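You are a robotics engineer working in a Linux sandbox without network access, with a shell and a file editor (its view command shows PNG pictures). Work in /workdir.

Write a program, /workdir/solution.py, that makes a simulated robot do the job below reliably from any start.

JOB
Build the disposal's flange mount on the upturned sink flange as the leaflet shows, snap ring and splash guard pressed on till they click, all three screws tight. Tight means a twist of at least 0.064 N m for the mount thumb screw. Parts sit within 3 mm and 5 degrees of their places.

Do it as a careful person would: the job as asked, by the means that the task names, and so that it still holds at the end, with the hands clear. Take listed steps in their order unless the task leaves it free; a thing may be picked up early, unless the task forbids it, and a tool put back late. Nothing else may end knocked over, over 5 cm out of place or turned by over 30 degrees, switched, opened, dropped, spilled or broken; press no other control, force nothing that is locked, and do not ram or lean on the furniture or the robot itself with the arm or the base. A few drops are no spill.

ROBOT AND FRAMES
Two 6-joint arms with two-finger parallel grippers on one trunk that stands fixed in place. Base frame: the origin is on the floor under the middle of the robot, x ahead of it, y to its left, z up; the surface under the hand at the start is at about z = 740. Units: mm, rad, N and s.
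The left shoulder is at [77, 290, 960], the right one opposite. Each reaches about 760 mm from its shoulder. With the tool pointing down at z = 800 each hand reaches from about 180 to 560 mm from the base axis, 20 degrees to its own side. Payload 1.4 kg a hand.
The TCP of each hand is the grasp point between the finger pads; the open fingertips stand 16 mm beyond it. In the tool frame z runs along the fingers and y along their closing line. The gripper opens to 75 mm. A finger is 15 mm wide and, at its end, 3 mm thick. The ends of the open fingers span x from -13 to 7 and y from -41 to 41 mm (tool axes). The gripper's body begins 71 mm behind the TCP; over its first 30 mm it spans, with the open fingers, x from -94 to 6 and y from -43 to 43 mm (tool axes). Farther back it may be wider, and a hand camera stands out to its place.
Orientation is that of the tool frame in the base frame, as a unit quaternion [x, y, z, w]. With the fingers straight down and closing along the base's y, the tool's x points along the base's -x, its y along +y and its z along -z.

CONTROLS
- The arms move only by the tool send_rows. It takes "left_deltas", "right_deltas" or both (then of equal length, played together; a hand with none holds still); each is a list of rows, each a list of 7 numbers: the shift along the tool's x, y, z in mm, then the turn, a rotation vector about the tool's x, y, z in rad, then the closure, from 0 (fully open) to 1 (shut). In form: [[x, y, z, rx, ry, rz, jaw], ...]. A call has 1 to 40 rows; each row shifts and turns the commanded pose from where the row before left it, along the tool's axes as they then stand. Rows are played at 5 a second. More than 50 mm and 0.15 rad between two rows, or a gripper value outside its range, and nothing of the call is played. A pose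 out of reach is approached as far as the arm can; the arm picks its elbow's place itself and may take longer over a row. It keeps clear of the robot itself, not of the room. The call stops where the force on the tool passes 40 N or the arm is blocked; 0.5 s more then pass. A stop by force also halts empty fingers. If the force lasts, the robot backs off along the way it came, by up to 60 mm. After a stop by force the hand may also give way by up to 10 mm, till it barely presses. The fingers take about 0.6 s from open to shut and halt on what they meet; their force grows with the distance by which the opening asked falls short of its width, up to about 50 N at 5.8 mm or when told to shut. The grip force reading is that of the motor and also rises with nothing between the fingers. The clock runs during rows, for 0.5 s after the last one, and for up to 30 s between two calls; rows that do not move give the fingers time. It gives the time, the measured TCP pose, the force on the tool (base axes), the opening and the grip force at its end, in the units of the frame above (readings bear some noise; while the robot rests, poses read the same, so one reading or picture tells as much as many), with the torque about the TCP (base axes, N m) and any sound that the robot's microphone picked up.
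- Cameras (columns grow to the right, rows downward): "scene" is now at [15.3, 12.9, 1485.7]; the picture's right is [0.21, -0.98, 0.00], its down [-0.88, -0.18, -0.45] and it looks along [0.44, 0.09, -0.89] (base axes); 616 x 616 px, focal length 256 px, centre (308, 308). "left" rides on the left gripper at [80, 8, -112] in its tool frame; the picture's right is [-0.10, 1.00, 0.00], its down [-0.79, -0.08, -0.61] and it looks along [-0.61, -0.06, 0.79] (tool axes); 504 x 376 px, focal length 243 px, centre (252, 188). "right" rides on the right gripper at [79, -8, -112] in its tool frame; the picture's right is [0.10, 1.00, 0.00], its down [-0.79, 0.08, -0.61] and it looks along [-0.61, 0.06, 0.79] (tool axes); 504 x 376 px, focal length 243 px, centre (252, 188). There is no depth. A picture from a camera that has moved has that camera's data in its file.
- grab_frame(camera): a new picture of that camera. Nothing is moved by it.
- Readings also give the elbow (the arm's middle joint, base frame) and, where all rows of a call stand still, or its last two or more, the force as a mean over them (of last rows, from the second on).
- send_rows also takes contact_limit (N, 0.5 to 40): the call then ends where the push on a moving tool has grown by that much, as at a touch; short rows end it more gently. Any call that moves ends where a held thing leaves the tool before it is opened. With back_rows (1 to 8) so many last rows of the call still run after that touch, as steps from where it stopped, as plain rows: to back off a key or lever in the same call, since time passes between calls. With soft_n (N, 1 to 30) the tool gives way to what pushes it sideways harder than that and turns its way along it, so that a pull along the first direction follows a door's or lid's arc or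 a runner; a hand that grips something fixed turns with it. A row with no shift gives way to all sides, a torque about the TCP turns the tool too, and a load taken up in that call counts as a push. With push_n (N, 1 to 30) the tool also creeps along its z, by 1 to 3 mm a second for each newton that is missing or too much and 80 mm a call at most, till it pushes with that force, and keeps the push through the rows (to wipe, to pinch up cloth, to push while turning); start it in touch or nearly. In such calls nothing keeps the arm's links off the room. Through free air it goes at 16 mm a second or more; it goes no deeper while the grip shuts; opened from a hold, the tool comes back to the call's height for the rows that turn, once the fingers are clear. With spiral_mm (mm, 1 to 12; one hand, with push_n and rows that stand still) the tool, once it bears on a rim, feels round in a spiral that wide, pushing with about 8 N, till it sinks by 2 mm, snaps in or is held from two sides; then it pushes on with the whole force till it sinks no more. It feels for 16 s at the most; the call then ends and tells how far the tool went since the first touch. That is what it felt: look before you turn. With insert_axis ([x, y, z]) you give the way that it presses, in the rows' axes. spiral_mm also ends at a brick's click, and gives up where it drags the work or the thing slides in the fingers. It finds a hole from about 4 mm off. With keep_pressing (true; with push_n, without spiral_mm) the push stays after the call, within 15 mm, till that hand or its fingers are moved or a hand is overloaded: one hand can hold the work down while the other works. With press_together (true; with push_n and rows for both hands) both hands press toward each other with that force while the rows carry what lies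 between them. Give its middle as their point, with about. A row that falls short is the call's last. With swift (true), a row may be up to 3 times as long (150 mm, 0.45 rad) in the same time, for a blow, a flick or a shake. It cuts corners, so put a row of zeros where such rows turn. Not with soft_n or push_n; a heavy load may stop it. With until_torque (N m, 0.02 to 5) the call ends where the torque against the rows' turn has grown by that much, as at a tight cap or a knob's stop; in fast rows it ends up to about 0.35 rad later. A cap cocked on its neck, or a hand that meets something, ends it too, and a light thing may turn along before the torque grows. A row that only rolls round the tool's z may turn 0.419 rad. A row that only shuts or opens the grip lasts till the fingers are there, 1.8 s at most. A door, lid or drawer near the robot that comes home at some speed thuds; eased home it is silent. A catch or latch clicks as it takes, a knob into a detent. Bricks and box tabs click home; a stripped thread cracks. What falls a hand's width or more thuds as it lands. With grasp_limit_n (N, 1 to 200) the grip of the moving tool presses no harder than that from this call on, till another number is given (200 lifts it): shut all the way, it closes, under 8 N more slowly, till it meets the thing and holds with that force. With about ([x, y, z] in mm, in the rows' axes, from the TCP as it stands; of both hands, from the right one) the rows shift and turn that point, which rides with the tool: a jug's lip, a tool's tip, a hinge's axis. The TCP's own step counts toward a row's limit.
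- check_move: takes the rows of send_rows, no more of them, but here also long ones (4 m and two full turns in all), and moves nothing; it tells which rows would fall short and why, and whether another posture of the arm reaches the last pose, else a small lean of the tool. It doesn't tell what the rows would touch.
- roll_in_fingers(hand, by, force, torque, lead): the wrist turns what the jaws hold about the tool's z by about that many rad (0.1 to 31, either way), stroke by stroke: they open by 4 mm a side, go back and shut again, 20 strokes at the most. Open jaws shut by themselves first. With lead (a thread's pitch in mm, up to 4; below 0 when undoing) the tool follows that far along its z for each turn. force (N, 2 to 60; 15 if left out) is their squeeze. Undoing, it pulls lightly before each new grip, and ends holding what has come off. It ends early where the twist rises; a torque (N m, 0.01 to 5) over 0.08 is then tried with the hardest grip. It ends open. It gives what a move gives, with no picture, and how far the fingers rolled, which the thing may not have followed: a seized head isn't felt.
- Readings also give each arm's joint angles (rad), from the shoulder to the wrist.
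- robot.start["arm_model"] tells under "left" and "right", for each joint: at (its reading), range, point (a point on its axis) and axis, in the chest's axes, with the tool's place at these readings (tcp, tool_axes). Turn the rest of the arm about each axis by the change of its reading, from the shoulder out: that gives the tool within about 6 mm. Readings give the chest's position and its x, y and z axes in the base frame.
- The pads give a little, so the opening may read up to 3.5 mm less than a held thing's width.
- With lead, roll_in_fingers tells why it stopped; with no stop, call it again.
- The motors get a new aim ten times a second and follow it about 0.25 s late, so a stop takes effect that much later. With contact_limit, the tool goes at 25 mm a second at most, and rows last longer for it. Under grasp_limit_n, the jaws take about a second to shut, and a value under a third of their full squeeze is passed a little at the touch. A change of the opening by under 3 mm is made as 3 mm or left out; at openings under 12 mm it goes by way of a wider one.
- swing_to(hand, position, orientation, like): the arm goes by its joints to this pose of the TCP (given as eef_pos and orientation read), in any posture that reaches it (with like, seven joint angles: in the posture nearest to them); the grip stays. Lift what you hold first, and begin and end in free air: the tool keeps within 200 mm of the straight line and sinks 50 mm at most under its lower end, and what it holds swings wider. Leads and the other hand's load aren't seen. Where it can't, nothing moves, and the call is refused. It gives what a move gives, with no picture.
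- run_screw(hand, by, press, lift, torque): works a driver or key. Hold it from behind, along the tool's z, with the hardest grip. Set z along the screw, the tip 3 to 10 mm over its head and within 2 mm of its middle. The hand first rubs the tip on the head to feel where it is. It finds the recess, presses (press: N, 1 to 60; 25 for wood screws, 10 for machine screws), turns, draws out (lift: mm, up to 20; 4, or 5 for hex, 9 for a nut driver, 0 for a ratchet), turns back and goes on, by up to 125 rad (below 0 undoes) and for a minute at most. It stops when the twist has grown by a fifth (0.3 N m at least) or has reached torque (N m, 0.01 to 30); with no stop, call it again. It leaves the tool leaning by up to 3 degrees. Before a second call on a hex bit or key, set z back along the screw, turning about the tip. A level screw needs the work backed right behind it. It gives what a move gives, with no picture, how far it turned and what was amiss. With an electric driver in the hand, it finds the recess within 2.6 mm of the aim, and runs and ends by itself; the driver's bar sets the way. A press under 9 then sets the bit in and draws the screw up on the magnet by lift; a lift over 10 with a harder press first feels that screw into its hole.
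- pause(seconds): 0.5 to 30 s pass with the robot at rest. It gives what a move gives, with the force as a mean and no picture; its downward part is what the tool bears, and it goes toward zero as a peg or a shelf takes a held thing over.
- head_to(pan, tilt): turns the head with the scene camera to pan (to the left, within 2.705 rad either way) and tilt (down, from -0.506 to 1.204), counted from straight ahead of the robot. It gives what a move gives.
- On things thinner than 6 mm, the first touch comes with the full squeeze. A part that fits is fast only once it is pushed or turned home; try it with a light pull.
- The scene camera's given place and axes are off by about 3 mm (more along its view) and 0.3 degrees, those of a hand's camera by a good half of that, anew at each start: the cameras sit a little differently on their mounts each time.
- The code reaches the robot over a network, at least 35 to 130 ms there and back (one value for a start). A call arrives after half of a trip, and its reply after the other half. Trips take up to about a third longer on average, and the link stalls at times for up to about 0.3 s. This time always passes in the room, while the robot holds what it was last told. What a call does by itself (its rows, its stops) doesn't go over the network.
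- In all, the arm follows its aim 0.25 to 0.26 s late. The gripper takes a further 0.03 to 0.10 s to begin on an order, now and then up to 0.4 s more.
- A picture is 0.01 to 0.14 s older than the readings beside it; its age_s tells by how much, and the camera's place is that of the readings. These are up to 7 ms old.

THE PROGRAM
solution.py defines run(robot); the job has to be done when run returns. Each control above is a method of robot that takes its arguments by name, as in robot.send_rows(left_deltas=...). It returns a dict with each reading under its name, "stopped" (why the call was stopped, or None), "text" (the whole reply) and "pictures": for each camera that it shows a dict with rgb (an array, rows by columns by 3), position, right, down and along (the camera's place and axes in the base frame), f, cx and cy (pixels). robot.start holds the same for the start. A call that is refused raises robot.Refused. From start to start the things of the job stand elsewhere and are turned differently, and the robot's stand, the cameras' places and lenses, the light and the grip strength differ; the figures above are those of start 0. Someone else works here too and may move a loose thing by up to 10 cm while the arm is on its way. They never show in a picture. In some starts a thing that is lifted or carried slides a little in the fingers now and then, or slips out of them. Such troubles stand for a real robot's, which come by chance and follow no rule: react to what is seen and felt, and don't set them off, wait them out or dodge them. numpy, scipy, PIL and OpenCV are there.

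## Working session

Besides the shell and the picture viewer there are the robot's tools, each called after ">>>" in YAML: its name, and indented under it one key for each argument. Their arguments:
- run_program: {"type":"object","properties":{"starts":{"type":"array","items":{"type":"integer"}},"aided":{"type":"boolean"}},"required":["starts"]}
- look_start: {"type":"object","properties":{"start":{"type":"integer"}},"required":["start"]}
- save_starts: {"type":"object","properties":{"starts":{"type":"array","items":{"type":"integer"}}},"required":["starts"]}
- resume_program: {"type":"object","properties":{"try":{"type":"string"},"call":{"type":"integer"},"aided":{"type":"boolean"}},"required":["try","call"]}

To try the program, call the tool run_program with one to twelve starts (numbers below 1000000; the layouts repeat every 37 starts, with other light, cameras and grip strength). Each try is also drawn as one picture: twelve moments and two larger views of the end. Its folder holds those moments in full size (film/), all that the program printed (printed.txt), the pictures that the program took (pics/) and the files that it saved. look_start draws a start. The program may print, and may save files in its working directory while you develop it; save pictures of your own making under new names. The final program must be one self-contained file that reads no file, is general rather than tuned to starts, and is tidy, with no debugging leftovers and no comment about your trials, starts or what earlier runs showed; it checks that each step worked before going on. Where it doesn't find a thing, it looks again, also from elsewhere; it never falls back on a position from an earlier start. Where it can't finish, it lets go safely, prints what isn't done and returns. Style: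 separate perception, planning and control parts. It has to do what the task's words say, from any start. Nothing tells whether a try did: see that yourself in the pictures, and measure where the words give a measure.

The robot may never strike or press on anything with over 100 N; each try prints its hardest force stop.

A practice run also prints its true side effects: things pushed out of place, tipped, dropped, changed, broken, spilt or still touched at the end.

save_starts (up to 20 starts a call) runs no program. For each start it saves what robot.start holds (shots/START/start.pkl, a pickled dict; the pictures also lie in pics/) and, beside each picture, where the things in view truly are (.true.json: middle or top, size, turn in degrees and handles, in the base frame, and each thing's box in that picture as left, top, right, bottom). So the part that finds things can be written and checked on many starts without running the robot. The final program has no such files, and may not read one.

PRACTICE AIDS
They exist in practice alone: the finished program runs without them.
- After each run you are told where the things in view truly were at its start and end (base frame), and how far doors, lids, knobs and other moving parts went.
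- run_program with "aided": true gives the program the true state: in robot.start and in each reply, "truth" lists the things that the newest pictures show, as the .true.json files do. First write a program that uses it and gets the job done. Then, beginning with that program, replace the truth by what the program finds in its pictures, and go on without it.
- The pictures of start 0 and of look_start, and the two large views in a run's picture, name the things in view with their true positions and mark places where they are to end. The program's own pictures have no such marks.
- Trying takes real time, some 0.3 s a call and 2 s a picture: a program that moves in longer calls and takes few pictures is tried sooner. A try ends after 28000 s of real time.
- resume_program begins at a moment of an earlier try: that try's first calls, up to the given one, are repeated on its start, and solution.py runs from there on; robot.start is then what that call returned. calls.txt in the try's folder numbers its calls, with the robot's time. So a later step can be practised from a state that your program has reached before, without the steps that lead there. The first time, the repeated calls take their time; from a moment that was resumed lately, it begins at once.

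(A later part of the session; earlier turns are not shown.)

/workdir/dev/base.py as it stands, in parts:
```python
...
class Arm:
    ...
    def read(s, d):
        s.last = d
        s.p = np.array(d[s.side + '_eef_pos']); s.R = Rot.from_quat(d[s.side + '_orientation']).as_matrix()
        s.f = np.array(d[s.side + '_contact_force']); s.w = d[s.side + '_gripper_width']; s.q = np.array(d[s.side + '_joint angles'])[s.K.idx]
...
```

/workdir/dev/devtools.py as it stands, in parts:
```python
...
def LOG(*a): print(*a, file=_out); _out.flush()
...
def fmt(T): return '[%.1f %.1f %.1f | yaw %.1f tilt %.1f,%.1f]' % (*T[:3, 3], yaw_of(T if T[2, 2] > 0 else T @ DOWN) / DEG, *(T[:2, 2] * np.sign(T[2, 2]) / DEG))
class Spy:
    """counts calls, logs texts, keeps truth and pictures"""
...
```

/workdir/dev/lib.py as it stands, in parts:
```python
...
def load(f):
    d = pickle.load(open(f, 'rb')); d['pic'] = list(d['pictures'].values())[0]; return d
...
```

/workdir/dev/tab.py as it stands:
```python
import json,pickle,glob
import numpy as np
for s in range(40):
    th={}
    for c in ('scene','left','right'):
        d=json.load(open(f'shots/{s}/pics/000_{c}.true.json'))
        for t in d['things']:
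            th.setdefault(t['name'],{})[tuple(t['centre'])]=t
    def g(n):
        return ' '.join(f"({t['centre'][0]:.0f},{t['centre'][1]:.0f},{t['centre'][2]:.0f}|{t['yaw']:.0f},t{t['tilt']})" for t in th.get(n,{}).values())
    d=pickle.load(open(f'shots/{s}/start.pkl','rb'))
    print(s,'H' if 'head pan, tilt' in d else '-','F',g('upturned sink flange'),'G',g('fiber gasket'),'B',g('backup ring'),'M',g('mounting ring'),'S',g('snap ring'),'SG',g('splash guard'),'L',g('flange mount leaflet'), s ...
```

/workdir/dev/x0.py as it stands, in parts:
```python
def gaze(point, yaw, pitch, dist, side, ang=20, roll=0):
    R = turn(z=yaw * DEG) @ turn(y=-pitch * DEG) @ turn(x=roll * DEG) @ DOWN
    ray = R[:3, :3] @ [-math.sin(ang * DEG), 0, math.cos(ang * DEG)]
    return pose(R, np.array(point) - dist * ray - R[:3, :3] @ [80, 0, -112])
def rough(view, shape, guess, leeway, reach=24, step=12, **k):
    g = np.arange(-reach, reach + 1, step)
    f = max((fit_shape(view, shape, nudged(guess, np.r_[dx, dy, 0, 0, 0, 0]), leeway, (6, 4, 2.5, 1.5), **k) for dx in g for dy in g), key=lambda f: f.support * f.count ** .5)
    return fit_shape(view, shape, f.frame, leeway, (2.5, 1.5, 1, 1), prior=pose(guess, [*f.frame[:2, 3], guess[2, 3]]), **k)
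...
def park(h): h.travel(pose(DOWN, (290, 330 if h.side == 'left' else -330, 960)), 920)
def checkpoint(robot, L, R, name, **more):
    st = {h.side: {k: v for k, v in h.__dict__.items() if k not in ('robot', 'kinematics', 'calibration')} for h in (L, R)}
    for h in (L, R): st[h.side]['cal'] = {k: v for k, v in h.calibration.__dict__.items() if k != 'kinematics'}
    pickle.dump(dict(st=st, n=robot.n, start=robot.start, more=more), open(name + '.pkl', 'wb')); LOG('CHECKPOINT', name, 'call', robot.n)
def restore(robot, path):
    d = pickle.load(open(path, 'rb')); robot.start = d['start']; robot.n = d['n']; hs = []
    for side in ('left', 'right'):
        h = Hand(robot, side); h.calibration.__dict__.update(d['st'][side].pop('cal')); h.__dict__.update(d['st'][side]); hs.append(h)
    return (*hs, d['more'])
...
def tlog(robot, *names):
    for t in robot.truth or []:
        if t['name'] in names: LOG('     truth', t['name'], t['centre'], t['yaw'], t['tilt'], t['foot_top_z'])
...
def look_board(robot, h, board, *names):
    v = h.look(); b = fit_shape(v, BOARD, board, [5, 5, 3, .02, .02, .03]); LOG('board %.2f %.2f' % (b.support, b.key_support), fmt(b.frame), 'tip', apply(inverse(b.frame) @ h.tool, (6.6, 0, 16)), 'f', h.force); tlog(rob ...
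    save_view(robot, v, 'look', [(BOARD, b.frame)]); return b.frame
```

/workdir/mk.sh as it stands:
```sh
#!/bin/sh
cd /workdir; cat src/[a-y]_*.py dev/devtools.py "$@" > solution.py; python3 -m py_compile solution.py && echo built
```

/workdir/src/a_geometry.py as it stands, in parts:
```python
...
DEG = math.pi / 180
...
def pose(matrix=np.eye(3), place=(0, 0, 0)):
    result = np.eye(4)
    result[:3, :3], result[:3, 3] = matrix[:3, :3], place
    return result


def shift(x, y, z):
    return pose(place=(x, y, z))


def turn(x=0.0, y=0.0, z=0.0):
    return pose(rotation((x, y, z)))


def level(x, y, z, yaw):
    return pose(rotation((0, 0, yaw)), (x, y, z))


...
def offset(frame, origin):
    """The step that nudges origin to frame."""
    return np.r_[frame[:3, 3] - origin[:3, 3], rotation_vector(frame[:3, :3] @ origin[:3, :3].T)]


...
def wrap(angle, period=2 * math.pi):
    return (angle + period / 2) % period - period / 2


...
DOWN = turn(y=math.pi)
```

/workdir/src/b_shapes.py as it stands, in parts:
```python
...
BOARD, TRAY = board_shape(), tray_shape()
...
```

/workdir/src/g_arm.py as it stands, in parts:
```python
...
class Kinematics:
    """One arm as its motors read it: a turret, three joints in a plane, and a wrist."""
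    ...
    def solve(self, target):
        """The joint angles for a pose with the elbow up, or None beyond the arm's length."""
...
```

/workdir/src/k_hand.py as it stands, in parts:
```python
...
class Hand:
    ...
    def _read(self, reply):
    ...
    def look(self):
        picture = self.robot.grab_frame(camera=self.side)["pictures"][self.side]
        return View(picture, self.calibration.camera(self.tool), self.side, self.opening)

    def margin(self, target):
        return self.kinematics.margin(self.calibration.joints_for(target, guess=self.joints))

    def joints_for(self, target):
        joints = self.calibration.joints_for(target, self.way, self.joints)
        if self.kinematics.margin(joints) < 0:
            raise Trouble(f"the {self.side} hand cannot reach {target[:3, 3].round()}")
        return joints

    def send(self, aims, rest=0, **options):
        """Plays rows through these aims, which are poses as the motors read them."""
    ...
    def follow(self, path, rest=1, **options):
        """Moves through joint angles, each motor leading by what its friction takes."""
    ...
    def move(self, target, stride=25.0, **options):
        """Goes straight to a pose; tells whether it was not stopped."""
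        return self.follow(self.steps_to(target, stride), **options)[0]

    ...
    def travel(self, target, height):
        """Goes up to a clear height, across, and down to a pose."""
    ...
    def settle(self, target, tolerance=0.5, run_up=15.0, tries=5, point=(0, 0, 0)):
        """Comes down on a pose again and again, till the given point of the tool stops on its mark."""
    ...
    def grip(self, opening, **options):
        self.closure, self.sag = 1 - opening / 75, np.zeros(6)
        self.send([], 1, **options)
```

```bash
cd /workdir; cat > dev/t.py <<'E'
exec(open('/workdir/dev/lib.py').read())
st=pickle.load(open('shots/0/start.pkl','rb'))
K=Kinematics(st['arm_model']['right'],np.array(st['chest position']))
print(K.points,K.links,K.limits,K.wrist, sep='\n')
for pitch in (0,10,20,30):
  print('pitch',pitch)
  for z in (770,800,830,860,900,950):
    row=[]
    for yaw in (0,60,90,115):
        best=0
        for r in range(300,800,2):
            T=level(K.base[0]+r,K.base[1],z,0)@turn(y=-pitch*DEG)@turn(z=yaw*DEG)@DOWN
            if K.margin(K.solve(T))>0: best=r
        row.append(best)
    print(z,row)
E
python3 dev/t.py; python3 dev/tab.py | head -50
```

```text
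[[  60.  -299.9  919.2]
 [  77.5 -290.2  960.1]
 [ 124.3 -264.4 1218.6]
 [ 345.  -142.5 1210.3]
 [ 380.  -123.2 1136.5]
 [ 345.6 -142.2 1101. ]]
[ 20.01 +40.9j   53.44+258.5j  252.13  -8.3j    0.46 -74.04j]
[[-2.58  3.02]
 [-1.54  2.06]
 [ 0.03  3.05]
 [-1.54  1.54]
 [ 0.03  3.11]
 [-2.06  2.06]]
[ -44.04   -0.03 -166.29]
pitch 0
770 [488, 510, 530, 550]
800 [484, 506, 526, 546]
830 [480, 500, 522, 540]
860 [470, 492, 512, 532]
900 [452, 472, 494, 514]
950 [416, 436, 458, 478]
pitch 10
770 [530, 552, 572, 592]
800 [526, 548, 570, 588]
830 [520, 542, 564, 584]
860 [512, 534, 556, 576]
900 [500, 522, 544, 564]
950 [476, 498, 520, 542]
pitch 20
770 [574, 594, 614, 632]
800 [570, 590, 612, 630]
830 [564, 584, 606, 626]
860 [556, 578, 600, 620]
900 [544, 566, 588, 608]
950 [522, 544, 568, 588]
pitch 30
770 [616, 634, 654, 670]
800 [612, 632, 652, 668]
830 [608, 626, 648, 666]
860 [600, 620, 642, 660]
900 [588, 610, 632, 650]
950 [568, 590, 614, 634]
0 H F (357,88,777|88,t0) G (331,405,760|-179,t0) B (519,377,750|134,t0) M (458,-165,752|-93,t0) S (252,-92,759|-2,t1) SG (405,-276,754|-93,t0) L (691,-159,873|-94,t0) 
1 - F (487,87,777|-18,t0) G (428,448,760|65,t1) B (593,361,750|-93,t0) M (619,-180,752|-85,t0) S (381,-192,759|139,t1) SG (579,-297,754|-85,t0) L  
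2 - F (443,87,777|-94,t0) G (330,392,759|-82,t1) B (548,295,750|178,t0) M (491,-196,752|-159,t0) S (282,-196,759|107,t1) SG (458,-324,754|-99,t0) L  
3 H F (359,30,777|-161,t0) G (305,402,760|63,t1) B (491,358,750|175,t0) M (459,-203,752|-87,t0) S (285,-197,759|-87,t0) SG (416,-318,754|-87,t0) L (715,-199,873|-92,t0) 
4 - F (331,98,777|88,t0) G (276,384,759|102,t1) B (506,404,750|-171,t0) M (466,-202,752|-93,t0) S (325,-150,759|74,t1) SG (412,-313,754|-93,t0) L (753,-149,873|-93,t0) 
5 H F (489,-24,777|-83,t0) G (387,193,759|-73,t1) B (585,311,750|108,t0) M (578,-277,752|-95,t0) S (332,-276,759|143,t1) SG (520,-385,754|-95,t0) L  
6 - F (460,88,777|-92,t0) G (373,348,760|4,t0) B (546,396,750|-100,t0) M (510,-177,752|-91,t0) S (277,-112,757|-77,t11) SG (459,-289,754|-91,t0) L  
7 - F (368,29,777|-78,t0) G (227,335,760|81,t1) B (439,296,750|-92,t0) M (462,-207,752|-89,t0) S (329,-178,756|177,t5) SG (416,-321,754|-89,t0) L  
8 H F (497,111,777|0,t0) G (358,436,759|175,t6) B (575,332,750|78,t0) M (558,-139,752|5,t0) S (335,-128,759|-69,t1) SG (503,-272,754|-97,t0) L  
9 H F (421,85,777|-65,t0) G (375,335,758|162,t5) B (576,401,750|-73,t0) M (550,-164,752|-87,t0) S (367,-138,759|86,t1) SG (508,-280,754|-87,t0) L  
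10 - F (543,88,777|-104,t0) G (451,363,760|-31,t0) B (647,368,750|152,t0) M (612,-190,752|-93,t0) S (367,-123,756|-175,t11) SG (557,-301,754|-93,t0) L  
11 H F (419,36,777|177,t0) G (366,274,760|-134,t1) B (578,341,750|-179,t0) M (576,-241,752|-92,t0) S (416,-177,759|-113,t1) SG (524,-353,754|-92,t0) L  
12 H F (465,19,777|-83,t0) G (341,238,760|-87,t1) B (519,287,750|-76,t0) M (517,-249,752|-90,t0) S (381,-235,758|-20,t8) SG (468,-362,754|-90,t0) L  
13 - F (526,33,777|-86,t0) G (413,302,760|-79,t0) B (613,328,750|-134,t0) M (629,-228,752|-93,t0) S (497,-171,759|153,t1) SG (576,-339,754|-93,t0) L  
14 - F (484,56,777|-94,t0) G (360,385,760|-14,t1) B (557,365,750|-19,t0) M (563,-219,752|-92,t0) S (319,-140,755|151,t9) SG (510,-331,754|-92,t0) L  
15 - F (423,87,777|92,t0) G (316,293,760|-36,t1) B (523,362,750|-89,t0) M (512,-152,752|-39,t0) S (280,-186,758|78,t8) SG (470,-294,754|-95,t0) L  
16 - F (340,-23,777|-170,t0) G (291,198,760|67,t1) B (492,268,750|-85,t0) M (464,-269,752|-87,t0) S (220,-261,759|26,t1) SG (421,-384,754|-87,t0) L (726,-265,873|-94,t0) 
17 H F (432,2,777|-84,t0) G (298,297,760|144,t0) B (485,312,750|-16,t0) M (511,-235,752|-85,t0) S (333,-190,759|174,t1) SG (472,-352,754|-85,t0) L  
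18 - F (361,96,777|-100,t0) G (265,358,760|-164,t1) B (476,364,750|-73,t0) M (475,-171,752|-93,t0) S (319,-107,759|15,t1) SG (420,-282,754|-93,t0) L  
19 - F (473,-34,777|83,t0) G (408,210,760|39,t1) B (586,263,750|-89,t0) M (536,-263,752|-178,t0) S (327,-255,759|-84,t1) SG (506,-392,754|-96,t0) L  
20 H F (387,75,777|-6,t0) G (295,429,759|-77,t1) B (505,353,750|-97,t0) M (495,-142,752|-57,t0) S (345,-164,758|77,t8) SG (478,-277,754|-93,t0) L  
21 - F (408,28,777|-163,t0) G (319,379,760|-141,t1) B (517,299,750|0,t0) M (488,-216,752|-160,t0) S (305,-244,757|169,t7) SG (455,-347,754|-88,t0) L  
22 - F (444,77,777|-6,t0) G (394,312,758|-46,t5) B (582,371,750|-76,t0) M (543,-178,752|-58,t0) S (349,-184,759|29,t1) SG (509,-314,754|-93,t0) L  
23 - F (421,88,777|-78,t0) G (438,358,760|102,t0) B (595,334,750|4,t0) M (571,-142,752|-88,t0) S (340,-125,759|38,t1) SG (526,-256,754|-88,t0) L  
24 - F (445,88,777|-92,t0) G (388,319,758|-144,t6) B (600,371,750|177,t0) M (600,-173,752|-87,t0) S (457,-135,759|-23,t1) SG (558,-289,754|-87,t0) L  
25 - F (402,94,777|103,t0) G (321,349,760|27,t0) B (503,363,750|-89,t0) M (523,-200,752|-97,t0) S (350,-146,759|-1,t0) SG (460,-306,754|-97,t0) L  
26 H F (390,103,777|-95,t0) G (310,367,760|-94,t0) B (468,364,750|-94,t0) M (463,-159,752|-87,t0) S (228,-187,759|-31,t1) SG (421,-274,754|-87,t0) L (720,-164,873|-92,t0) 
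27 - F (413,91,777|-86,t0) G (326,456,760|-66,t1) B (492,358,750|-94,t0) M (457,-204,752|-94,t0) S (275,-211,756|10,t6) SG (401,-313,754|-94,t0) L (716,-146,873|-87,t0) 
28 - F (465,97,777|-86,t0) G (351,341,760|-93,t1) B (563,403,750|49,t0) M (565,-155,752|-92,t0) S (320,-114,759|-159,t1) SG (512,-266,754|-92,t0) L  
29 - F (317,77,777|81,t0) G (294,376,760|123,t0) B (464,344,750|-94,t0) M (469,-166,752|-91,t0) S (232,-185,759|-97,t1) SG (419,-278,754|-91,t0) L  
30 - F (377,92,777|-15,t0) G (334,359,760|99,t1) B (550,404,750|165,t0) M (482,-130,752|-177,t0) S (276,-116,759|35,t1) SG (447,-266,754|-90,t0) L (735,-159,873|-93,t0) 
31 - F (465,90,777|100,t0) G (329,430,759|24,t1) B (513,349,750|-91,t0) M (516,-153,752|-17,t0) S (269,-140,758|171,t13) SG (467,-287,754|-85,t0) L (765,-156,873|-103,t0) 
32 H F (460,30,777|-90,t0) G (318,391,760|49,t1) B (517,317,750|-92,t0) M (510,-208,752|-89,t0) S (262,-119,754|-36,t8) SG (463,-322,754|-89,t0) L  
33 - F (375,73,777|168,t0) G (358,425,760|7,t1) B (556,328,750|151,t0) M (511,-179,752|-91,t0) S (276,-145,759|-133,t1) SG (461,-291,754|-91,t0) L  
34 - F (456,28,777|-94,t0) G (324,248,760|105,t1) B (530,296,750|-95,t0) M (518,-190,752|-92,t0) S (323,-177,757|17,t6) SG (465,-301,754|-92,t0) L  
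35 - F (369,77,777|-72,t0) G (351,439,759|122,t1) B (519,316,750|-4,t0) M (525,-161,752|-91,t0) S (341,-171,758|5,t8) SG (475,-273,754|-91,t0) L  
36 - F (384,33,777|166,t0) G (273,306,760|3,t1) B (486,317,750|-85,t0) M (475,-256,752|-97,t0) S (273,-260,756|156,t5) SG (414,-363,754|-97,t0) L  
37 - F (357,88,777|88,t0) G (331,405,760|-179,t0) B (519,377,750|134,t0) M (458,-165,752|-93,t0) S (252,-92,759|-2,t1) SG (405,-276,754|-93,t0) L (691,-159,873|-94,t0) 
38 H F (487,87,777|-18,t0) G (428,448,760|65,t1) B (593,361,750|-93,t0) M (619,-180,752|-85,t0) S (381,-192,759|139,t1) SG (579,-297,754|-85,t0) L  
39 - F (443,87,777|-94,t0) G (330,392,759|-82,t1) B (548,295,750|178,t0) M (491,-196,752|-159,t0) S (282,-196,759|107,t1) SG (458,-324,754|-99,t0) L  
```

```bash
cd /workdir; cat > dev/x6.py <<'E'
def run(robot):
    robot = Spy(robot); L, R, m = restore(robot, '/workdir/runs/014_start7/four.pkl'); board = L.calibration.places['upturned sink flange']
    park(R); h = L
    h.grip(75); LOG(h.opening)
    P = lambda az, z: board @ turn(z=az * DEG) @ shift(20.0 + 6.6, 0, z + 16) @ DOWN
    az = max((a for a in range(0, 360, 10) if min(abs(wrap((a + s * 60 + 65) * DEG)) for s in (-1, 1)) > .5), key=lambda a: min(h.margin(P(a, 60)), h.margin(P(a, 110)))); LOG('az', az)
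    T = lambda z: P(az, z)
    h.travel(T(95), 860); board = look_board(robot, h, board)
    h.settle(T(78), .7); board = look_board(robot, h, board)
    h.settle(T(78), .7); board = look_board(robot, h, board)
    for z in (66, 62, 59, 56, 53, 50, 46, 42, 38, 34, 30, 26, 22):
        h.move(T(z), 3, rest=2); t = h.reply['text']; look_board(robot, h, board, 'snap ring')
        if 'click' in t or h.force[2] > 32: break
    h.move(T(100)); look_board(robot, h, board, 'snap ring')
    checkpoint(robot, L, R, 'five', board=board)
E
./mk.sh dev/x0.py dev/x6.py
```

```text
built
```

>>> resume_program:
  try: "014_start7"
  call: 234
  aided: true

```text
start 7: the program ran to its end; ended at 380 s after 48 calls; force stops 0; side effects: none; picture: runs/017_start7/film.png
truly, at the start (base frame, mm): upturned sink flange middle [368.0, 29.0, 777.0], turned -78.0 degrees; fiber gasket middle [227.0, 335.0, 760.0], turned 81.0 degrees; backup ring middle [439.0, 296.0, 750.0], turned -92.0 degrees; mounting ring middle [462.0, -207.0, 752.0], turned -89.0 degrees; snap ring middle [329.0, -178.0, 756.0], turned 177.0 degrees; mount thumb screw middle [252.0, -327.0, 773.0], turned -89.0 degrees; mount thumb screw middle [302.0, -326.0, 773.0], turned -89.0 degrees; mount thumb screw middle [352.0, -324.0, 773.0], turned -89.0 degrees; splash guard middle [416.0, -321.0, 754.0], turned -89.0 degrees; backup ring tray middle [364.0, 298.0, 746.0], turned -92.0 degrees; mounting ring tray middle [375.0, -249.0, 751.0], turned -89.0 degrees
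truly, at the end (base frame, mm): upturned sink flange middle [368.0, 29.0, 777.0], turned -78.0 degrees; fiber gasket middle [362.0, 35.0, 782.0], turned 132.0 degrees; backup ring middle [368.0, 29.0, 783.0], turned -126.0 degrees; mounting ring middle [374.0, 30.0, 788.0], turned -79.0 degrees; snap ring middle [367.0, 28.0, 805.0], turned -143.0 degrees; mount thumb screw middle [252.0, -327.0, 773.0], turned -89.0 degrees; mount thumb screw middle [302.0, -326.0, 773.0], turned -89.0 degrees; mount thumb screw middle [352.0, -324.0, 773.0], turned -89.0 degrees; splash guard middle [416.0, -321.0, 754.0], turned -89.0 degrees; mounting ring tray middle [375.0, -249.0, 751.0], turned -89.0 degrees; backup ring tray middle [364.0, 298.0, 746.0], turned -92.0 degrees
```

```bash
cd /workdir; r=$(ls -t runs | head -1); grep -v 'truth upturned' runs/$r/out.txt | cut -c1-230
```

```text
74.8
az 300
board 0.83 0.77 [371.6 27.6 739.6 | yaw -77.2 tilt -0.2,-0.1] tip [ 11.05 -19.1   95.76] f [-0.5  1.8  0.5]
   settle 0 miss [-1.84 -1.18  0.9 ] f [ 0.4 -0.6  0.7]
   settle 1 miss [-0.66  0.68  0.35] f [-0.4  0.5  1. ]
   settle 2 miss [-0.38  0.94  1.06] f [0.1 0.3 1.7]
   settle 3 miss [-1.17  0.09 -2.58] f [-1.9  2.1 -1.2]
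   settle 4 miss [0.13 0.07 0.53] f [0.1 1.9 1.1]
board 0.81 0.79 [371.9 27.6 739.4 | yaw -77.2 tilt -0.2,0.0] tip [  9.92 -17.47  78.72] f [0.1 1.9 1.1]
   settle 0 miss [-0.45 -0.46  0.83] f [ 0.9 -0.2  0.7]
board 0.82 0.80 [371.7 27.5 739.6 | yaw -77.2 tilt -0.2,0.1] tip [ 10.4  -17.65  78.65] f [ 0.9 -0.2  0.7]
board 0.79 0.73 [371.8 27.6 739.3 | yaw -77.1 tilt -0.2,0.1] tip [ 10.23 -17.41  65.29] f [0.5 1.2 0.4]
     truth snap ring [367.0, 28.0, 805.0] -143.0 0 [798.0, 813.0]
board 0.79 0.74 [371.6 27.7 739.5 | yaw -77.1 tilt -0.1,0.1] tip [ 10.02 -17.72  60.06] f [-0.1 -0.9  2.3]
     truth snap ring [367.0, 28.0, 805.0] -143.0 0 [798.0, 813.0]
board 0.78 0.75 [371.7 27.6 739.4 | yaw -77.1 tilt -0.1,0.1] tip [ 10.6  -17.45  60.19] f [-0.1  1.5  0.9]
     truth snap ring [367.0, 28.0, 805.0] -143.0 0 [798.0, 813.0]
board 0.78 0.72 [371.7 28.1 739.2 | yaw -77.0 tilt -0.1,0.2] tip [ 10.58 -17.39  59.97] f [ 0.5 -0.3  6. ]
     truth snap ring [367.0, 28.0, 805.0] -143.0 0 [797.0, 813.0]
board 0.78 0.71 [371.6 27.9 739.1 | yaw -77.1 tilt -0.1,0.2] tip [ 10.53 -17.36  59.98] f [-0.3  0.   6.1]
     truth snap ring [367.0, 28.0, 805.0] -143.0 0 [797.0, 813.0]
board 0.79 0.74 [371.6 28.0 738.9 | yaw -77.1 tilt -0.1,0.2] tip [ 10.53 -17.3   59.93] f [-0.4 -0.6  7.5]
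     truth snap ring [367.0, 28.0, 805.0] -143.0 0 [797.0, 813.0]
board 0.79 0.75 [371.8 27.9 738.6 | yaw -77.1 tilt -0.1,0.2] tip [ 10.46 -17.15  59.84] f [-0.6 -0.7  9.3]
     truth snap ring [367.0, 28.0, 805.0] -143.0 1 [797.0, 813.0]
board 0.79 0.71 [371.9 27.9 738.5 | yaw -77.1 tilt -0.1,0.1] tip [ 10.44 -17.1   59.45] f [-0.6 -0.5 10.1]
     truth snap ring [367.0, 28.0, 805.0] -143.0 1 [796.0, 814.0]
board 0.79 0.73 [371.1 26.8 738.0 | yaw -77.2 tilt -0.1,0.1] tip [ 10.42 -17.07  59.21] f [-1.7 -1.3 13.2]
     truth snap ring [367.0, 28.0, 805.0] -143.0 2 [796.0, 814.0]
board 0.79 0.71 [371.0 27.1 737.6 | yaw -77.2 tilt 0.0,0.1] tip [ 10.38 -17.    59.19] f [-2.3  0.4 12.3]
     truth snap ring [367.0, 28.0, 805.0] -143.0 2 [796.0, 814.0]
board 0.77 0.71 [371.0 27.1 737.5 | yaw -77.2 tilt -0.0,0.1] tip [ 10.36 -16.99  59.12] f [-3.8 -0.1 14.4]
     truth snap ring [367.0, 28.0, 805.0] -143.0 2 [796.0, 814.0]
board 0.79 0.74 [371.2 27.0 737.5 | yaw -77.2 tilt -0.0,0.1] tip [ 10.36 -16.94  59.06] f [-3.6 -0.9 18. ]
     truth snap ring [368.0, 28.0, 805.0] -143.0 2 [796.0, 814.0]
board 0.79 0.73 [370.9 26.9 737.1 | yaw -77.2 tilt 0.1,0.2] tip [ 10.36 -16.9   59.02] f [-4.4 -0.4 19.4]
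     truth snap ring [368.0, 28.0, 805.0] -143.0 2 [796.0, 814.0]
board 0.84 0.80 [371.5 27.2 739.7 | yaw -77.1 tilt -0.2,0.0] tip [ 11.35 -17.04  98.41] f [0.2 1.  0. ]
     truth snap ring [367.0, 28.0, 805.0] -143.0 0 [798.0, 813.0]
CHECKPOINT five call 282
```

```bash
cd /workdir; cat > dev/x7.py <<'E'
def run(robot):
    robot = Spy(robot); L, R, m = restore(robot, '/workdir/runs/017_start7/five.pkl'); board = m['board']
    h = L; az = 300
    P = lambda az, z: board @ turn(z=az * DEG) @ shift(20.0 + 6.6, 0, z + 16) @ DOWN
    T = lambda z: P(az, z)
    h.settle(T(78), .7); board = look_board(robot, h, board)
    h.move(T(58), 3, rest=2); look_board(robot, h, board, 'snap ring')
    for n in (15, 22, 30):
        h.send([], 15, push_n=n); t = h.reply['text']; LOG(t); look_board(robot, h, board, 'snap ring')
        if 'click' in t: break
    h.move(T(100)); look_board(robot, h, board, 'snap ring')
    checkpoint(robot, L, R, 'five', board=board)
E
./mk.sh dev/x0.py dev/x7.py
```

```text
built
```

>>> resume_program:
  try: "017_start7"
  call: 282
  aided: true

```text
start 7: the program ran to its end; ended at 400 s after 15 calls; force stops 0; side effects: mount snap is still touched; picture: runs/018_start7/film.png
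truly, at the start (base frame, mm): upturned sink flange middle [368.0, 29.0, 777.0], turned -78.0 degrees; fiber gasket middle [227.0, 335.0, 760.0], turned 81.0 degrees; backup ring middle [439.0, 296.0, 750.0], turned -92.0 degrees; mounting ring middle [462.0, -207.0, 752.0], turned -89.0 degrees; snap ring middle [329.0, -178.0, 756.0], turned 177.0 degrees; mount thumb screw middle [252.0, -327.0, 773.0], turned -89.0 degrees; mount thumb screw middle [302.0, -326.0, 773.0], turned -89.0 degrees; mount thumb screw middle [352.0, -324.0, 773.0], turned -89.0 degrees; splash guard middle [416.0, -321.0, 754.0], turned -89.0 degrees; backup ring tray middle [364.0, 298.0, 746.0], turned -92.0 degrees; mounting ring tray middle [375.0, -249.0, 751.0], turned -89.0 degrees
truly, at the end (base frame, mm): upturned sink flange middle [368.0, 29.0, 777.0], turned -78.0 degrees; fiber gasket middle [362.0, 35.0, 782.0], turned 132.0 degrees; backup ring middle [368.0, 29.0, 783.0], turned -126.0 degrees; mounting ring middle [374.0, 30.0, 788.0], turned -79.0 degrees; snap ring middle [367.0, 28.0, 805.0], turned -143.0 degrees; mount thumb screw middle [252.0, -327.0, 773.0], turned -89.0 degrees; mount thumb screw middle [302.0, -326.0, 773.0], turned -89.0 degrees; mount thumb screw middle [352.0, -324.0, 773.0], turned -89.0 degrees; splash guard middle [416.0, -321.0, 754.0], turned -89.0 degrees; mounting ring tray middle [375.0, -249.0, 751.0], turned -89.0 degrees; backup ring tray middle [364.0, 298.0, 746.0], turned -92.0 degrees
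```

```bash
cd /workdir; r=$(ls -t runs | head -1); grep -v '^right\|^chest\|^head' runs/$r/out.txt | cut -c1-330
```

```text
   settle 0 miss [ 1.27 -0.85 -0.17] f [1.  0.4 0.9]
   settle 1 miss [-0.22  0.52 -0.14] f [-0.4 -0.1  0.8]
board 0.82 0.81 [371.8 27.5 739.6 | yaw -77.3 tilt -0.2,0.0] tip [  9.33 -17.48  77.88] f [-0.4 -0.1  0.8]
board 0.79 0.72 [371.7 27.8 739.7 | yaw -77.3 tilt -0.2,0.1] tip [ 10.32 -18.37  60.07] f [-0.1  0.3  3.1]
     truth snap ring [367.0, 28.0, 805.0] -143.0 0 [798.0, 813.0]
clock: 391.4
left_eef_pos: [345.8, 7.6, 813.6]
left_orientation: [0.935, 0.353, 0.0, 0.004]
left_contact_force: [-2.8, -1.3, 15.2]
left_mean force: [-1.83, -0.26, 12.12]
left_wrist_torque: [0.24, 0.18, 0.04]
left_gripper_width: 74.9
left_gripper_force: 0.4
left_joint angles: [0.904, 0.663, 0.0, 1.616, 0.855, 1.567, -1.515]
left_elbow: [173.0, 156.8, 1167.9]
left joints allow a turn about the tool's z of: [0.524, -3.665]
board 0.78 0.70 [372.4 28.7 737.5 | yaw -77.0 tilt -0.0,0.2] tip [ 10.51 -18.22  59.08] f [-2.8 -1.3 15.2]
     truth snap ring [367.0, 28.0, 805.0] -143.0 2 [796.0, 814.0]
clock: 395.0
left_eef_pos: [345.7, 7.4, 812.5]
left_orientation: [0.935, 0.353, 0.008, 0.003]
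left_contact_force: [-4.7, -0.3, 21.4]
left_mean force: [-4.06, -0.13, 20.39]
left_wrist_torque: [0.29, 0.24, 0.06]
left_gripper_width: 75.0
left_gripper_force: 1.4
left_joint angles: [0.911, 0.665, 0.0, 1.623, 0.845, 1.585, -1.508]
left_elbow: [171.9, 155.1, 1168.0]
left joints allow a turn about the tool's z of: [0.524, -3.665]
board 0.78 0.71 [372.1 28.5 736.6 | yaw -77.0 tilt 0.2,0.3] tip [ 10.56 -18.05  58.93] f [-4.7 -0.3 21.4]
     truth snap ring [368.0, 28.0, 805.0] -143.0 2 [796.0, 814.0]
clock: 398.6
left_eef_pos: [345.4, 7.5, 810.0]
left_orientation: [0.935, 0.355, 0.018, -0.002]
left_contact_force: [-6.8, 1.3, 29.1]
left_mean force: [-6.48, 0.42, 27.84]
left_wrist_torque: [0.38, 0.25, 0.11]
left_gripper_width: 75.0
left_gripper_force: 1.6
left_joint angles: [0.92, 0.674, 0.0, 1.625, 0.84, 1.606, -1.496]
left_elbow: [172.2, 153.0, 1166.1]
left joints allow a turn about the tool's z of: [0.524, -3.665]
board 0.77 0.68 [371.7 29.0 734.4 | yaw -76.8 tilt 0.3,0.1] tip [ 10.55 -17.95  58.82] f [-6.8  1.3 29.1]
     truth snap ring [368.0, 28.0, 804.0] -143.0 1 [795.0, 813.0]
board 0.79 0.73 [370.9 26.8 738.1 | yaw -77.2 tilt 0.0,0.3] tip [ 10.51 -18.27  59.41] f [-2.5 -0.2  9.5]
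     truth snap ring [367.0, 28.0, 805.0] -143.0 2 [795.0, 815.0]
CHECKPOINT five call 297
```

```bash
cd /workdir; cat >> dev/x0.py <<'E'
def resync(h):
    q = Rotation.from_matrix(h.reading[:3, :3]).as_quat()
    p = h.reading[:3, 3] + [0, 0, 0]
    h._read(h.robot.swing_to(hand=h.side, position=[float(x) for x in p], orientation=[float(x) for x in q])); h.aim = pose(Rotation.from_quat(q).as_matrix(), p)
    LOG('resync', offset(h.reading, h.aim), h.force)
def push(robot, h, T, n, rows=15):
    h.send([], rows, push_n=n); t = h.reply['text']; LOG('push', n, h.force, [l for l in t.split('\n') if 'mean' in l]); return t
E
cat > dev/x7.py <<'E'
def run(robot):
    robot = Spy(robot); L, R, m = restore(robot, '/workdir/runs/017_start7/five.pkl'); board = m['board']
    h = L; h.grip(0)
    S = lambda az, z: board @ turn(z=az * DEG) @ shift(44.5 + 6.6, 0, z + 16) @ DOWN
    h.travel(S(-88, 85), 850); h.settle(S(-88, 80), .7); h.move(S(-88, 65), 4); look_board(robot, h, board, 'snap ring')
    h.follow([h.joints_for(S(a, 65)) for a in np.arange(-85, -11, 3.)]); look_board(robot, h, board, 'snap ring')
    h.move(S(-16, 66)); h.move(S(-16, 100)); look_board(robot, h, board, 'snap ring')
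    h.grip(75); az = 0
    P = lambda az, z: board @ turn(z=az * DEG) @ shift(20.0 + 6.6, 0, z + 16) @ DOWN
    T = lambda z: P(az, z)
    h.travel(T(95), 850); board = look_board(robot, h, board)
    h.settle(T(78), .7); board = look_board(robot, h, board)
    h.move(T(58), 3, rest=2); look_board(robot, h, board, 'snap ring')
    checkpoint(robot, L, R, 'touch', board=board)
    for n in (15, 22, 30):
        t = push(robot, h, T, n); look_board(robot, h, board, 'snap ring')
        if 'click' in t: break
    resync(h); look_board(robot, h, board, 'snap ring')
    h.move(T(100)); look_board(robot, h, board, 'snap ring')
    checkpoint(robot, L, R, 'five', board=board)
E
./mk.sh dev/x0.py dev/x7.py
```

```text
built
```

>>> resume_program:
  try: "017_start7"
  call: 282
  aided: true

```text
start 7: the program ran to its end; ended at 428 s after 38 calls; force stops 0; side effects: none; picture: runs/019_start7/film.png
truly, at the start (base frame, mm): upturned sink flange middle [368.0, 29.0, 777.0], turned -78.0 degrees; fiber gasket middle [227.0, 335.0, 760.0], turned 81.0 degrees; backup ring middle [439.0, 296.0, 750.0], turned -92.0 degrees; mounting ring middle [462.0, -207.0, 752.0], turned -89.0 degrees; snap ring middle [329.0, -178.0, 756.0], turned 177.0 degrees; mount thumb screw middle [252.0, -327.0, 773.0], turned -89.0 degrees; mount thumb screw middle [302.0, -326.0, 773.0], turned -89.0 degrees; mount thumb screw middle [352.0, -324.0, 773.0], turned -89.0 degrees; splash guard middle [416.0, -321.0, 754.0], turned -89.0 degrees; backup ring tray middle [364.0, 298.0, 746.0], turned -92.0 degrees; mounting ring tray middle [375.0, -249.0, 751.0], turned -89.0 degrees
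truly, at the end (base frame, mm): upturned sink flange middle [368.0, 29.0, 777.0], turned -78.0 degrees; backup ring middle [368.0, 29.0, 783.0], turned -126.0 degrees; mounting ring middle [374.0, 30.0, 788.0], turned -79.0 degrees; snap ring middle [368.0, 28.0, 805.0], turned -87.0 degrees; mount thumb screw middle [252.0, -327.0, 773.0], turned -89.0 degrees; mount thumb screw middle [302.0, -326.0, 773.0], turned -89.0 degrees; mount thumb screw middle [352.0, -324.0, 773.0], turned -89.0 degrees; splash guard middle [416.0, -321.0, 754.0], turned -89.0 degrees; mounting ring tray middle [375.0, -249.0, 751.0], turned -89.0 degrees; backup ring tray middle [364.0, 298.0, 746.0], turned -92.0 degrees; flange mount leaflet middle [753.0, -206.0, 873.0], turned -101.0 degrees; blue work t-shirt middle [777.0, 149.0, 780.0], its own corners (two of the hem, then the upper outer ends) [[660.0, 159.0, 742.0], [788.0, 167.0, 742.0], [676.0, 45.0, 742.0], [704.0, 219.0, 741.0]], the middle of its top edge [911.0, 125.0, 745.0], 13% lying open
```

```bash
cd /workdir; r=$(ls -t runs | head -1); grep -v '^right\|^chest\|^head' runs/$r/out.txt | cut -c1-330
```

```text
   settle 0 miss [-2.95 -0.55 -0.03] f [0.1 0.7 0.6]
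   settle 1 miss [-0.17  0.26  0.09] f [0.2 0.4 1. ]
board 0.76 0.73 [371.7 27.6 740.0 | yaw -76.9 tilt 0.5,0.0] tip [  1.31 -46.32  63.68] f [-0.5 -0.5  0.4]
     truth snap ring [367.0, 28.0, 805.0] -143.0 0 [798.0, 813.0]
board 0.89 0.95 [370.6 27.8 738.1 | yaw -77.0 tilt -0.1,0.6] tip [ 48.29 -12.41  66.84] f [-2.2  2.1  0.4]
     truth snap ring [368.0, 28.0, 805.0] -87.0 0 [798.0, 813.0]
board 0.90 0.94 [371.1 27.5 738.7 | yaw -76.9 tilt -0.2,0.7] tip [ 43.71 -12.65  97.33] f [ 0.   0.  -0.7]
     truth snap ring [367.0, 28.0, 805.0] -86.0 0 [798.0, 813.0]
board 0.91 0.90 [371.7 27.2 738.6 | yaw -77.1 tilt -0.2,0.2] tip [19.64 -2.81 91.95] f [ 1.1 -2.   1. ]
   settle 0 miss [-1.94 -1.79  1.57] f [0.2 0.6 1.5]
   settle 1 miss [-1.35  0.19 -1.1 ] f [ 0.1 -0.3  1. ]
   settle 2 miss [-1.05 -0.76  0.69] f [0.8 0.4 0.4]
   settle 3 miss [-0.55 -0.04 -0.01] f [-0.3  1.   0.4]
board 0.89 0.91 [371.6 28.0 738.0 | yaw -76.9 tilt -0.2,0.2] tip [20.68 -0.68 78.61] f [-0.3  1.   0.4]
board 0.85 0.82 [371.8 28.4 738.4 | yaw -77.0 tilt -0.3,0.1] tip [21.08 -0.35 60.24] f [ 1.  -0.9  4.1]
     truth snap ring [367.0, 28.0, 805.0] -86.0 0 [797.0, 813.0]
CHECKPOINT touch call 310
push 15 [ 0.9 -0.4 13.7] ['left_mean force: [1.29, -1.65, 12.21]', 'right_mean force: [0.31, -0.06, 0.11]']
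board 0.85 0.82 [371.8 28.0 736.9 | yaw -77.0 tilt -0.2,0.1] tip [21.07 -0.3  59.3 ] f [ 0.9 -0.4 13.7]
     truth snap ring [368.0, 28.0, 805.0] -86.0 2 [796.0, 814.0]
push 22 [-0.4 -1.  22. ] ['left_mean force: [0.04, -1.07, 19.6]', 'right_mean force: [0.25, 0.08, -0.09]']
board 0.85 0.82 [371.5 28.1 735.7 | yaw -77.0 tilt 0.0,0.1] tip [21.08 -0.13 59.07] f [-0.4 -1.  22. ]
     truth snap ring [368.0, 28.0, 805.0] -86.0 1 [795.0, 814.0]
push 30 [-0.9 -0.9 29.7] ['left_mean force: [-0.95, 0.23, 26.84]', 'right_mean force: [0.46, -0.01, 0.02]']
board 0.84 0.80 [371.2 27.9 734.6 | yaw -76.9 tilt 0.0,0.1] tip [21.19  0.01 58.99] f [-0.9 -0.9 29.7]
     truth snap ring [368.0, 28.0, 804.0] -86.0 1 [795.0, 814.0]
resync [ 0.1  1.2  5.2  0.   0.  -0. ] [-0.1 -0.2  3.3]
board 0.86 0.84 [372.0 28.5 738.2 | yaw -76.9 tilt -0.2,0.1] tip [20.6  -0.34 60.52] f [-0.1 -0.2  3.3]
     truth snap ring [368.0, 28.0, 806.0] -87.0 1 [797.0, 815.0]
board 0.91 0.91 [371.0 27.8 738.6 | yaw -77.0 tilt -0.0,0.2] tip [19.06  1.57 94.78] f [-0.4  0.3 -0.5]
     truth snap ring [368.0, 28.0, 805.0] -87.0 0 [798.0, 813.0]
CHECKPOINT five call 320
```

```bash
cd /workdir; cat > dev/x7.py <<'E'
def run(robot):
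    robot = Spy(robot); L, R, m = restore(robot, '/workdir/runs/019_start7/touch.pkl'); board = m['board']
    b = R.calibration.places['upturned sink flange']
    R.grip(75)
    best = None
    for yaw in range(-180, 180, 10):
        for pitch in (20, 30, 40):
            T = gaze(b[:3, 3] + [0, 0, 58], yaw, pitch, 190, 'right', ang=30)
            if R.margin(T) > .05 and R.margin(shift(0, 0, 40) @ T) > 0: LOG(yaw, pitch, fmt(T))
    T = gaze(b[:3, 3] + [0, 0, 58], 70, 35, 230, 'right', ang=37)
    LOG(fmt(T), R.margin(T), fmt(L.tool))
    R.travel(T, 880)
    def shot(n):
        v = R.look(); cv2.imwrite(n + '.png', robot.pic['rgb'][::-1, ::-1, ::-1]); f = rough(v, BOARD, b, [9, 9, 5, .03, .03, .05], 0); LOG(n, f.support, fmt(f.frame)); pickle.dump((robot.pic, v.camera, f.frame), open(n + '.pkl', 'wb'))
    shot('a')
    for n in (15, 30):
        t = push(robot, L, None, n); shot('p%d' % n); tlog(robot, 'snap ring', 'mounting ring')
    L.send([], 5, push_n=30)
    for k in range(4):
        d = robot.send_rows(left_deltas=[[0, 0, 2, 0, 0, 0, 0]] * 2 + [[0] * 7] * 3); LOG(d['left_contact_force'], d['stopped'])
        if d['stopped']: break
    shot('z'); tlog(robot, 'snap ring', 'mounting ring')
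E
./mk.sh dev/x0.py dev/x7.py
```

```text
built
```

>>> resume_program:
  try: "019_start7"
  call: 310
  aided: true

```text
start 7: the program crashed; ended at 419 s after 2 calls; force stops 0; side effects: mount snap is still touched; picture: runs/020_start7/film.png
truly, at the start (base frame, mm): upturned sink flange middle [368.0, 29.0, 777.0], turned -78.0 degrees; fiber gasket middle [227.0, 335.0, 760.0], turned 81.0 degrees; backup ring middle [439.0, 296.0, 750.0], turned -92.0 degrees; mounting ring middle [462.0, -207.0, 752.0], turned -89.0 degrees; snap ring middle [329.0, -178.0, 756.0], turned 177.0 degrees; mount thumb screw middle [252.0, -327.0, 773.0], turned -89.0 degrees; mount thumb screw middle [302.0, -326.0, 773.0], turned -89.0 degrees; mount thumb screw middle [352.0, -324.0, 773.0], turned -89.0 degrees; splash guard middle [416.0, -321.0, 754.0], turned -89.0 degrees; backup ring tray middle [364.0, 298.0, 746.0], turned -92.0 degrees; mounting ring tray middle [375.0, -249.0, 751.0], turned -89.0 degrees
truly, at the end (base frame, mm): upturned sink flange middle [368.0, 29.0, 777.0], turned -78.0 degrees; fiber gasket middle [362.0, 35.0, 782.0], turned 132.0 degrees; backup ring middle [368.0, 29.0, 783.0], turned -126.0 degrees; mounting ring middle [374.0, 30.0, 788.0], turned -79.0 degrees; snap ring middle [367.0, 28.0, 805.0], turned -86.0 degrees; splash guard middle [416.0, -321.0, 754.0], turned -89.0 degrees; mounting ring tray middle [375.0, -249.0, 751.0], turned -89.0 degrees; backup ring tray middle [364.0, 298.0, 746.0], turned -92.0 degrees; flange mount leaflet middle [753.0, -206.0, 873.0], turned -101.0 degrees; blue work t-shirt middle [777.0, 149.0, 780.0], its own corners (two of the hem, then the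 upper outer ends) [[660.0, 159.0, 742.0], [788.0, 167.0, 742.0], [676.0, 45.0, 742.0], [704.0, 219.0, 741.0]], the middle of its top edge [911.0, 125.0, 745.0], 13% lying open
Traceback (most recent call last):
  File "solution.py", line 834, in run
    R.travel(T, 880)
    ~~~~~~~~^^^^^^^^
  File "solution.py", line 667, in travel
    self.swing(raised(target))
    ~~~~~~~~~~^^^^^^^^^^^^^^^^
  File "solution.py", line 659, in swing
    raise Trouble(f"the {self.side} hand was stopped on its way")
<run_path>.Trouble: the right hand was stopped on its way
```

```bash
cd /workdir; r=$(ls -t runs | head -1); grep -v '^right\|^chest\|^head' runs/$r/out.txt | cut -c1-330 | tail -22; python3 - <<E
import cv2,numpy as np
ims=[cv2.resize(cv2.imread('runs/$r/%s.png'%n)[120:260,160:340],None,fx=5,fy=5,interpolation=cv2.INTER_CUBIC) for n in ('a','p15','p30','z')]
cv2.imwrite('m.png',np.vstack([np.hstack(ims[:2]),np.hstack(ims[2:])]))
E
```

```text
80 40 [353.3 -13.6 828.6 | yaw 80.0 tilt -6.4,-36.3]
90 20 [361.2 -1.0 842.2 | yaw 90.0 tilt -0.0,-19.6]
90 30 [361.2 -8.2 836.0 | yaw 90.0 tilt -0.0,-28.6]
90 40 [361.2 -14.2 828.6 | yaw 90.0 tilt -0.0,-36.8]
100 20 [366.7 -0.6 842.2 | yaw 100.0 tilt 3.4,-19.3]
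100 30 [368.0 -7.6 836.0 | yaw 100.0 tilt 5.0,-28.2]
100 40 [369.0 -13.6 828.6 | yaw 100.0 tilt 6.4,-36.3]
110 20 [372.1 0.9 842.2 | yaw 110.0 tilt 6.7,-18.4]
110 30 [374.6 -5.9 836.0 | yaw 110.0 tilt 9.8,-26.9]
110 40 [376.7 -11.5 828.6 | yaw 110.0 tilt 12.6,-34.6]
120 20 [377.2 3.3 842.2 | yaw 120.0 tilt 9.8,-17.0]
120 30 [380.8 -3.0 836.0 | yaw 120.0 tilt 14.3,-24.8]
120 40 [383.8 -8.2 828.6 | yaw 120.0 tilt 18.4,-31.9]
130 20 [381.8 6.5 842.2 | yaw 130.0 tilt 12.6,-15.0]
130 30 [386.4 0.9 836.0 | yaw 130.0 tilt 18.4,-21.9]
130 40 [390.3 -3.7 828.6 | yaw 130.0 tilt 23.7,-28.2]
140 20 [385.7 10.4 842.2 | yaw 140.0 tilt 15.0,-12.6]
140 30 [391.2 5.8 836.0 | yaw 140.0 tilt 21.9,-18.4]
140 40 [395.8 1.9 828.6 | yaw 140.0 tilt 28.2,-23.7]
150 20 [388.9 15.0 842.2 | yaw 150.0 tilt 17.0,-9.8]
[330.7 -52.6 823.2 | yaw 70.0 tilt -11.2,-30.9] 0.7824717554973333 [377.2 1.5 814.8 | yaw -76.9 tilt -0.5,0.1]
   [312 t=419 send_rows {}] None ['right hand out of reach, approached as far as the arm can: row 9 (row 9: the arm would meet the other arm; short by 20.0 mm and 0.087 rad)'][ WARN:0@0.016] global loadsave.cpp:275 findDecoder imread_('runs/020_start7/a.png'): can't open/read file: check file path/integrity
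Traceback (most recent call last):
  File "<stdin>", line 2, in <module>
TypeError: 'NoneType' object is not subscriptable
```

View /workdir/m.png

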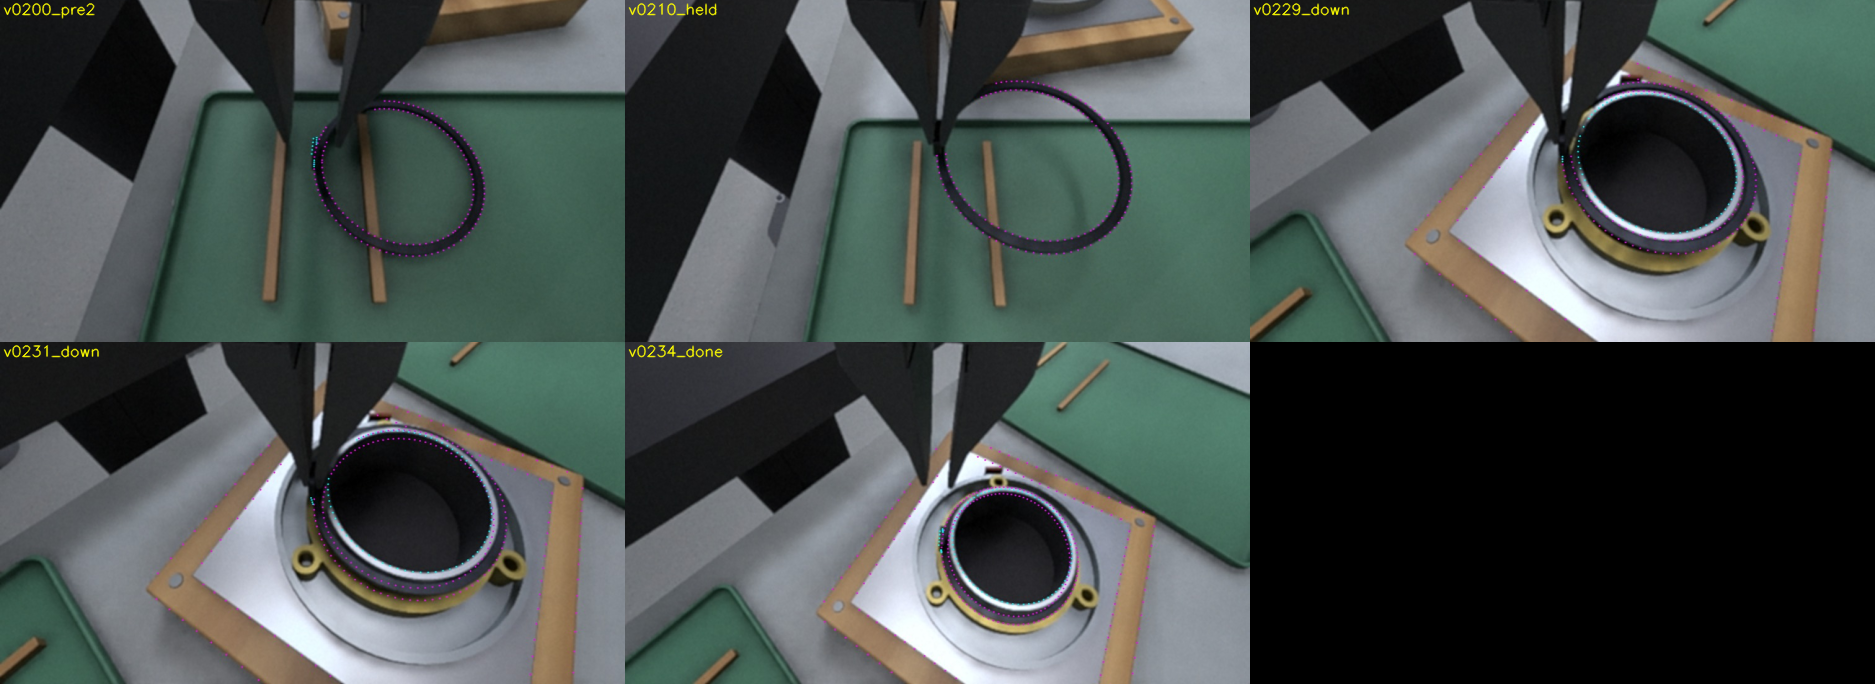

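```bash
cd /workdir; python3 - <<'E'
s=open('dev/x7.py').read()
a=s.index("    best = None"); b=s.index("    R.travel(T, 880)")
s=s[:a]+"    T = gaze(b[:3, 3] + [0, 0, 58], 50, 25, 270, 'right', ang=52); LOG(fmt(T), R.margin(T))\n"+s[b:]
open('dev/x7.py','w').write(s)
E
./mk.sh dev/x0.py dev/x7.py
```

```text
built
```

>>> resume_program:
  try: "019_start7"
  call: 310
  aided: true

```text
start 7: the program crashed; ended at 419 s after 2 calls; force stops 0; side effects: mount snap is still touched; picture: runs/021_start7/film.png
truly, at the start (base frame, mm): upturned sink flange middle [368.0, 29.0, 777.0], turned -78.0 degrees; fiber gasket middle [227.0, 335.0, 760.0], turned 81.0 degrees; backup ring middle [439.0, 296.0, 750.0], turned -92.0 degrees; mounting ring middle [462.0, -207.0, 752.0], turned -89.0 degrees; snap ring middle [329.0, -178.0, 756.0], turned 177.0 degrees; mount thumb screw middle [252.0, -327.0, 773.0], turned -89.0 degrees; mount thumb screw middle [302.0, -326.0, 773.0], turned -89.0 degrees; mount thumb screw middle [352.0, -324.0, 773.0], turned -89.0 degrees; splash guard middle [416.0, -321.0, 754.0], turned -89.0 degrees; backup ring tray middle [364.0, 298.0, 746.0], turned -92.0 degrees; mounting ring tray middle [375.0, -249.0, 751.0], turned -89.0 degrees
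truly, at the end (base frame, mm): upturned sink flange middle [368.0, 29.0, 777.0], turned -78.0 degrees; fiber gasket middle [362.0, 35.0, 782.0], turned 132.0 degrees; backup ring middle [368.0, 29.0, 783.0], turned -126.0 degrees; mounting ring middle [374.0, 30.0, 788.0], turned -79.0 degrees; snap ring middle [368.0, 28.0, 805.0], turned -86.0 degrees; splash guard middle [416.0, -321.0, 754.0], turned -89.0 degrees; mounting ring tray middle [375.0, -249.0, 751.0], turned -89.0 degrees; backup ring tray middle [364.0, 298.0, 746.0], turned -92.0 degrees; flange mount leaflet middle [753.0, -206.0, 873.0], turned -101.0 degrees; blue work t-shirt middle [777.0, 149.0, 780.0], its own corners (two of the hem, then the upper outer ends) [[660.0, 159.0, 742.0], [788.0, 167.0, 742.0], [676.0, 45.0, 742.0], [704.0, 219.0, 741.0]], the middle of its top edge [911.0, 125.0, 745.0], 13% lying open
Traceback (most recent call last):
  File "solution.py", line 828, in run
    R.travel(T, 880)
    ~~~~~~~~^^^^^^^^
  File "solution.py", line 667, in travel
    self.swing(raised(target))
    ~~~~~~~~~~^^^^^^^^^^^^^^^^
  File "solution.py", line 659, in swing
    raise Trouble(f"the {self.side} hand was stopped on its way")
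<run_path>.Trouble: the right hand was stopped on its way
```

```bash
cd /workdir; r=$(ls -t runs | head -1); grep -v '^right\|^chest\|^head' runs/$r/out.txt | cut -c1-330 | tail -22; python3 - <<E
import cv2,numpy as np
ims=[cv2.resize(cv2.imread('runs/$r/%s.png'%n)[70:170,170:330],None,fx=6,fy=6,interpolation=cv2.INTER_CUBIC) for n in ('a','p15','p30','z')]
cv2.imwrite('m.png',np.vstack([np.hstack(ims[:2]),np.hstack(ims[2:])]))
E
```

```text
[269.1 -78.7 791.0 | yaw 50.0 tilt -15.6,-18.5] 0.6067766234561542
   [312 t=419 send_rows {}] None ['right hand out of reach, approached as far as the arm can: row 10 (row 10: the arm would meet the other arm; short by 26.0 mm and 0.087 rad)', 'the right forearm leant on something, up to 7 N'][ WARN:0@0.013] global loadsave.cpp:275 findDecoder imread_('runs/021_start7/a.png'): can't open/read file: check file path/integrity
Traceback (most recent call last):
  File "<stdin>", line 2, in <module>
TypeError: 'NoneType' object is not subscriptable
```

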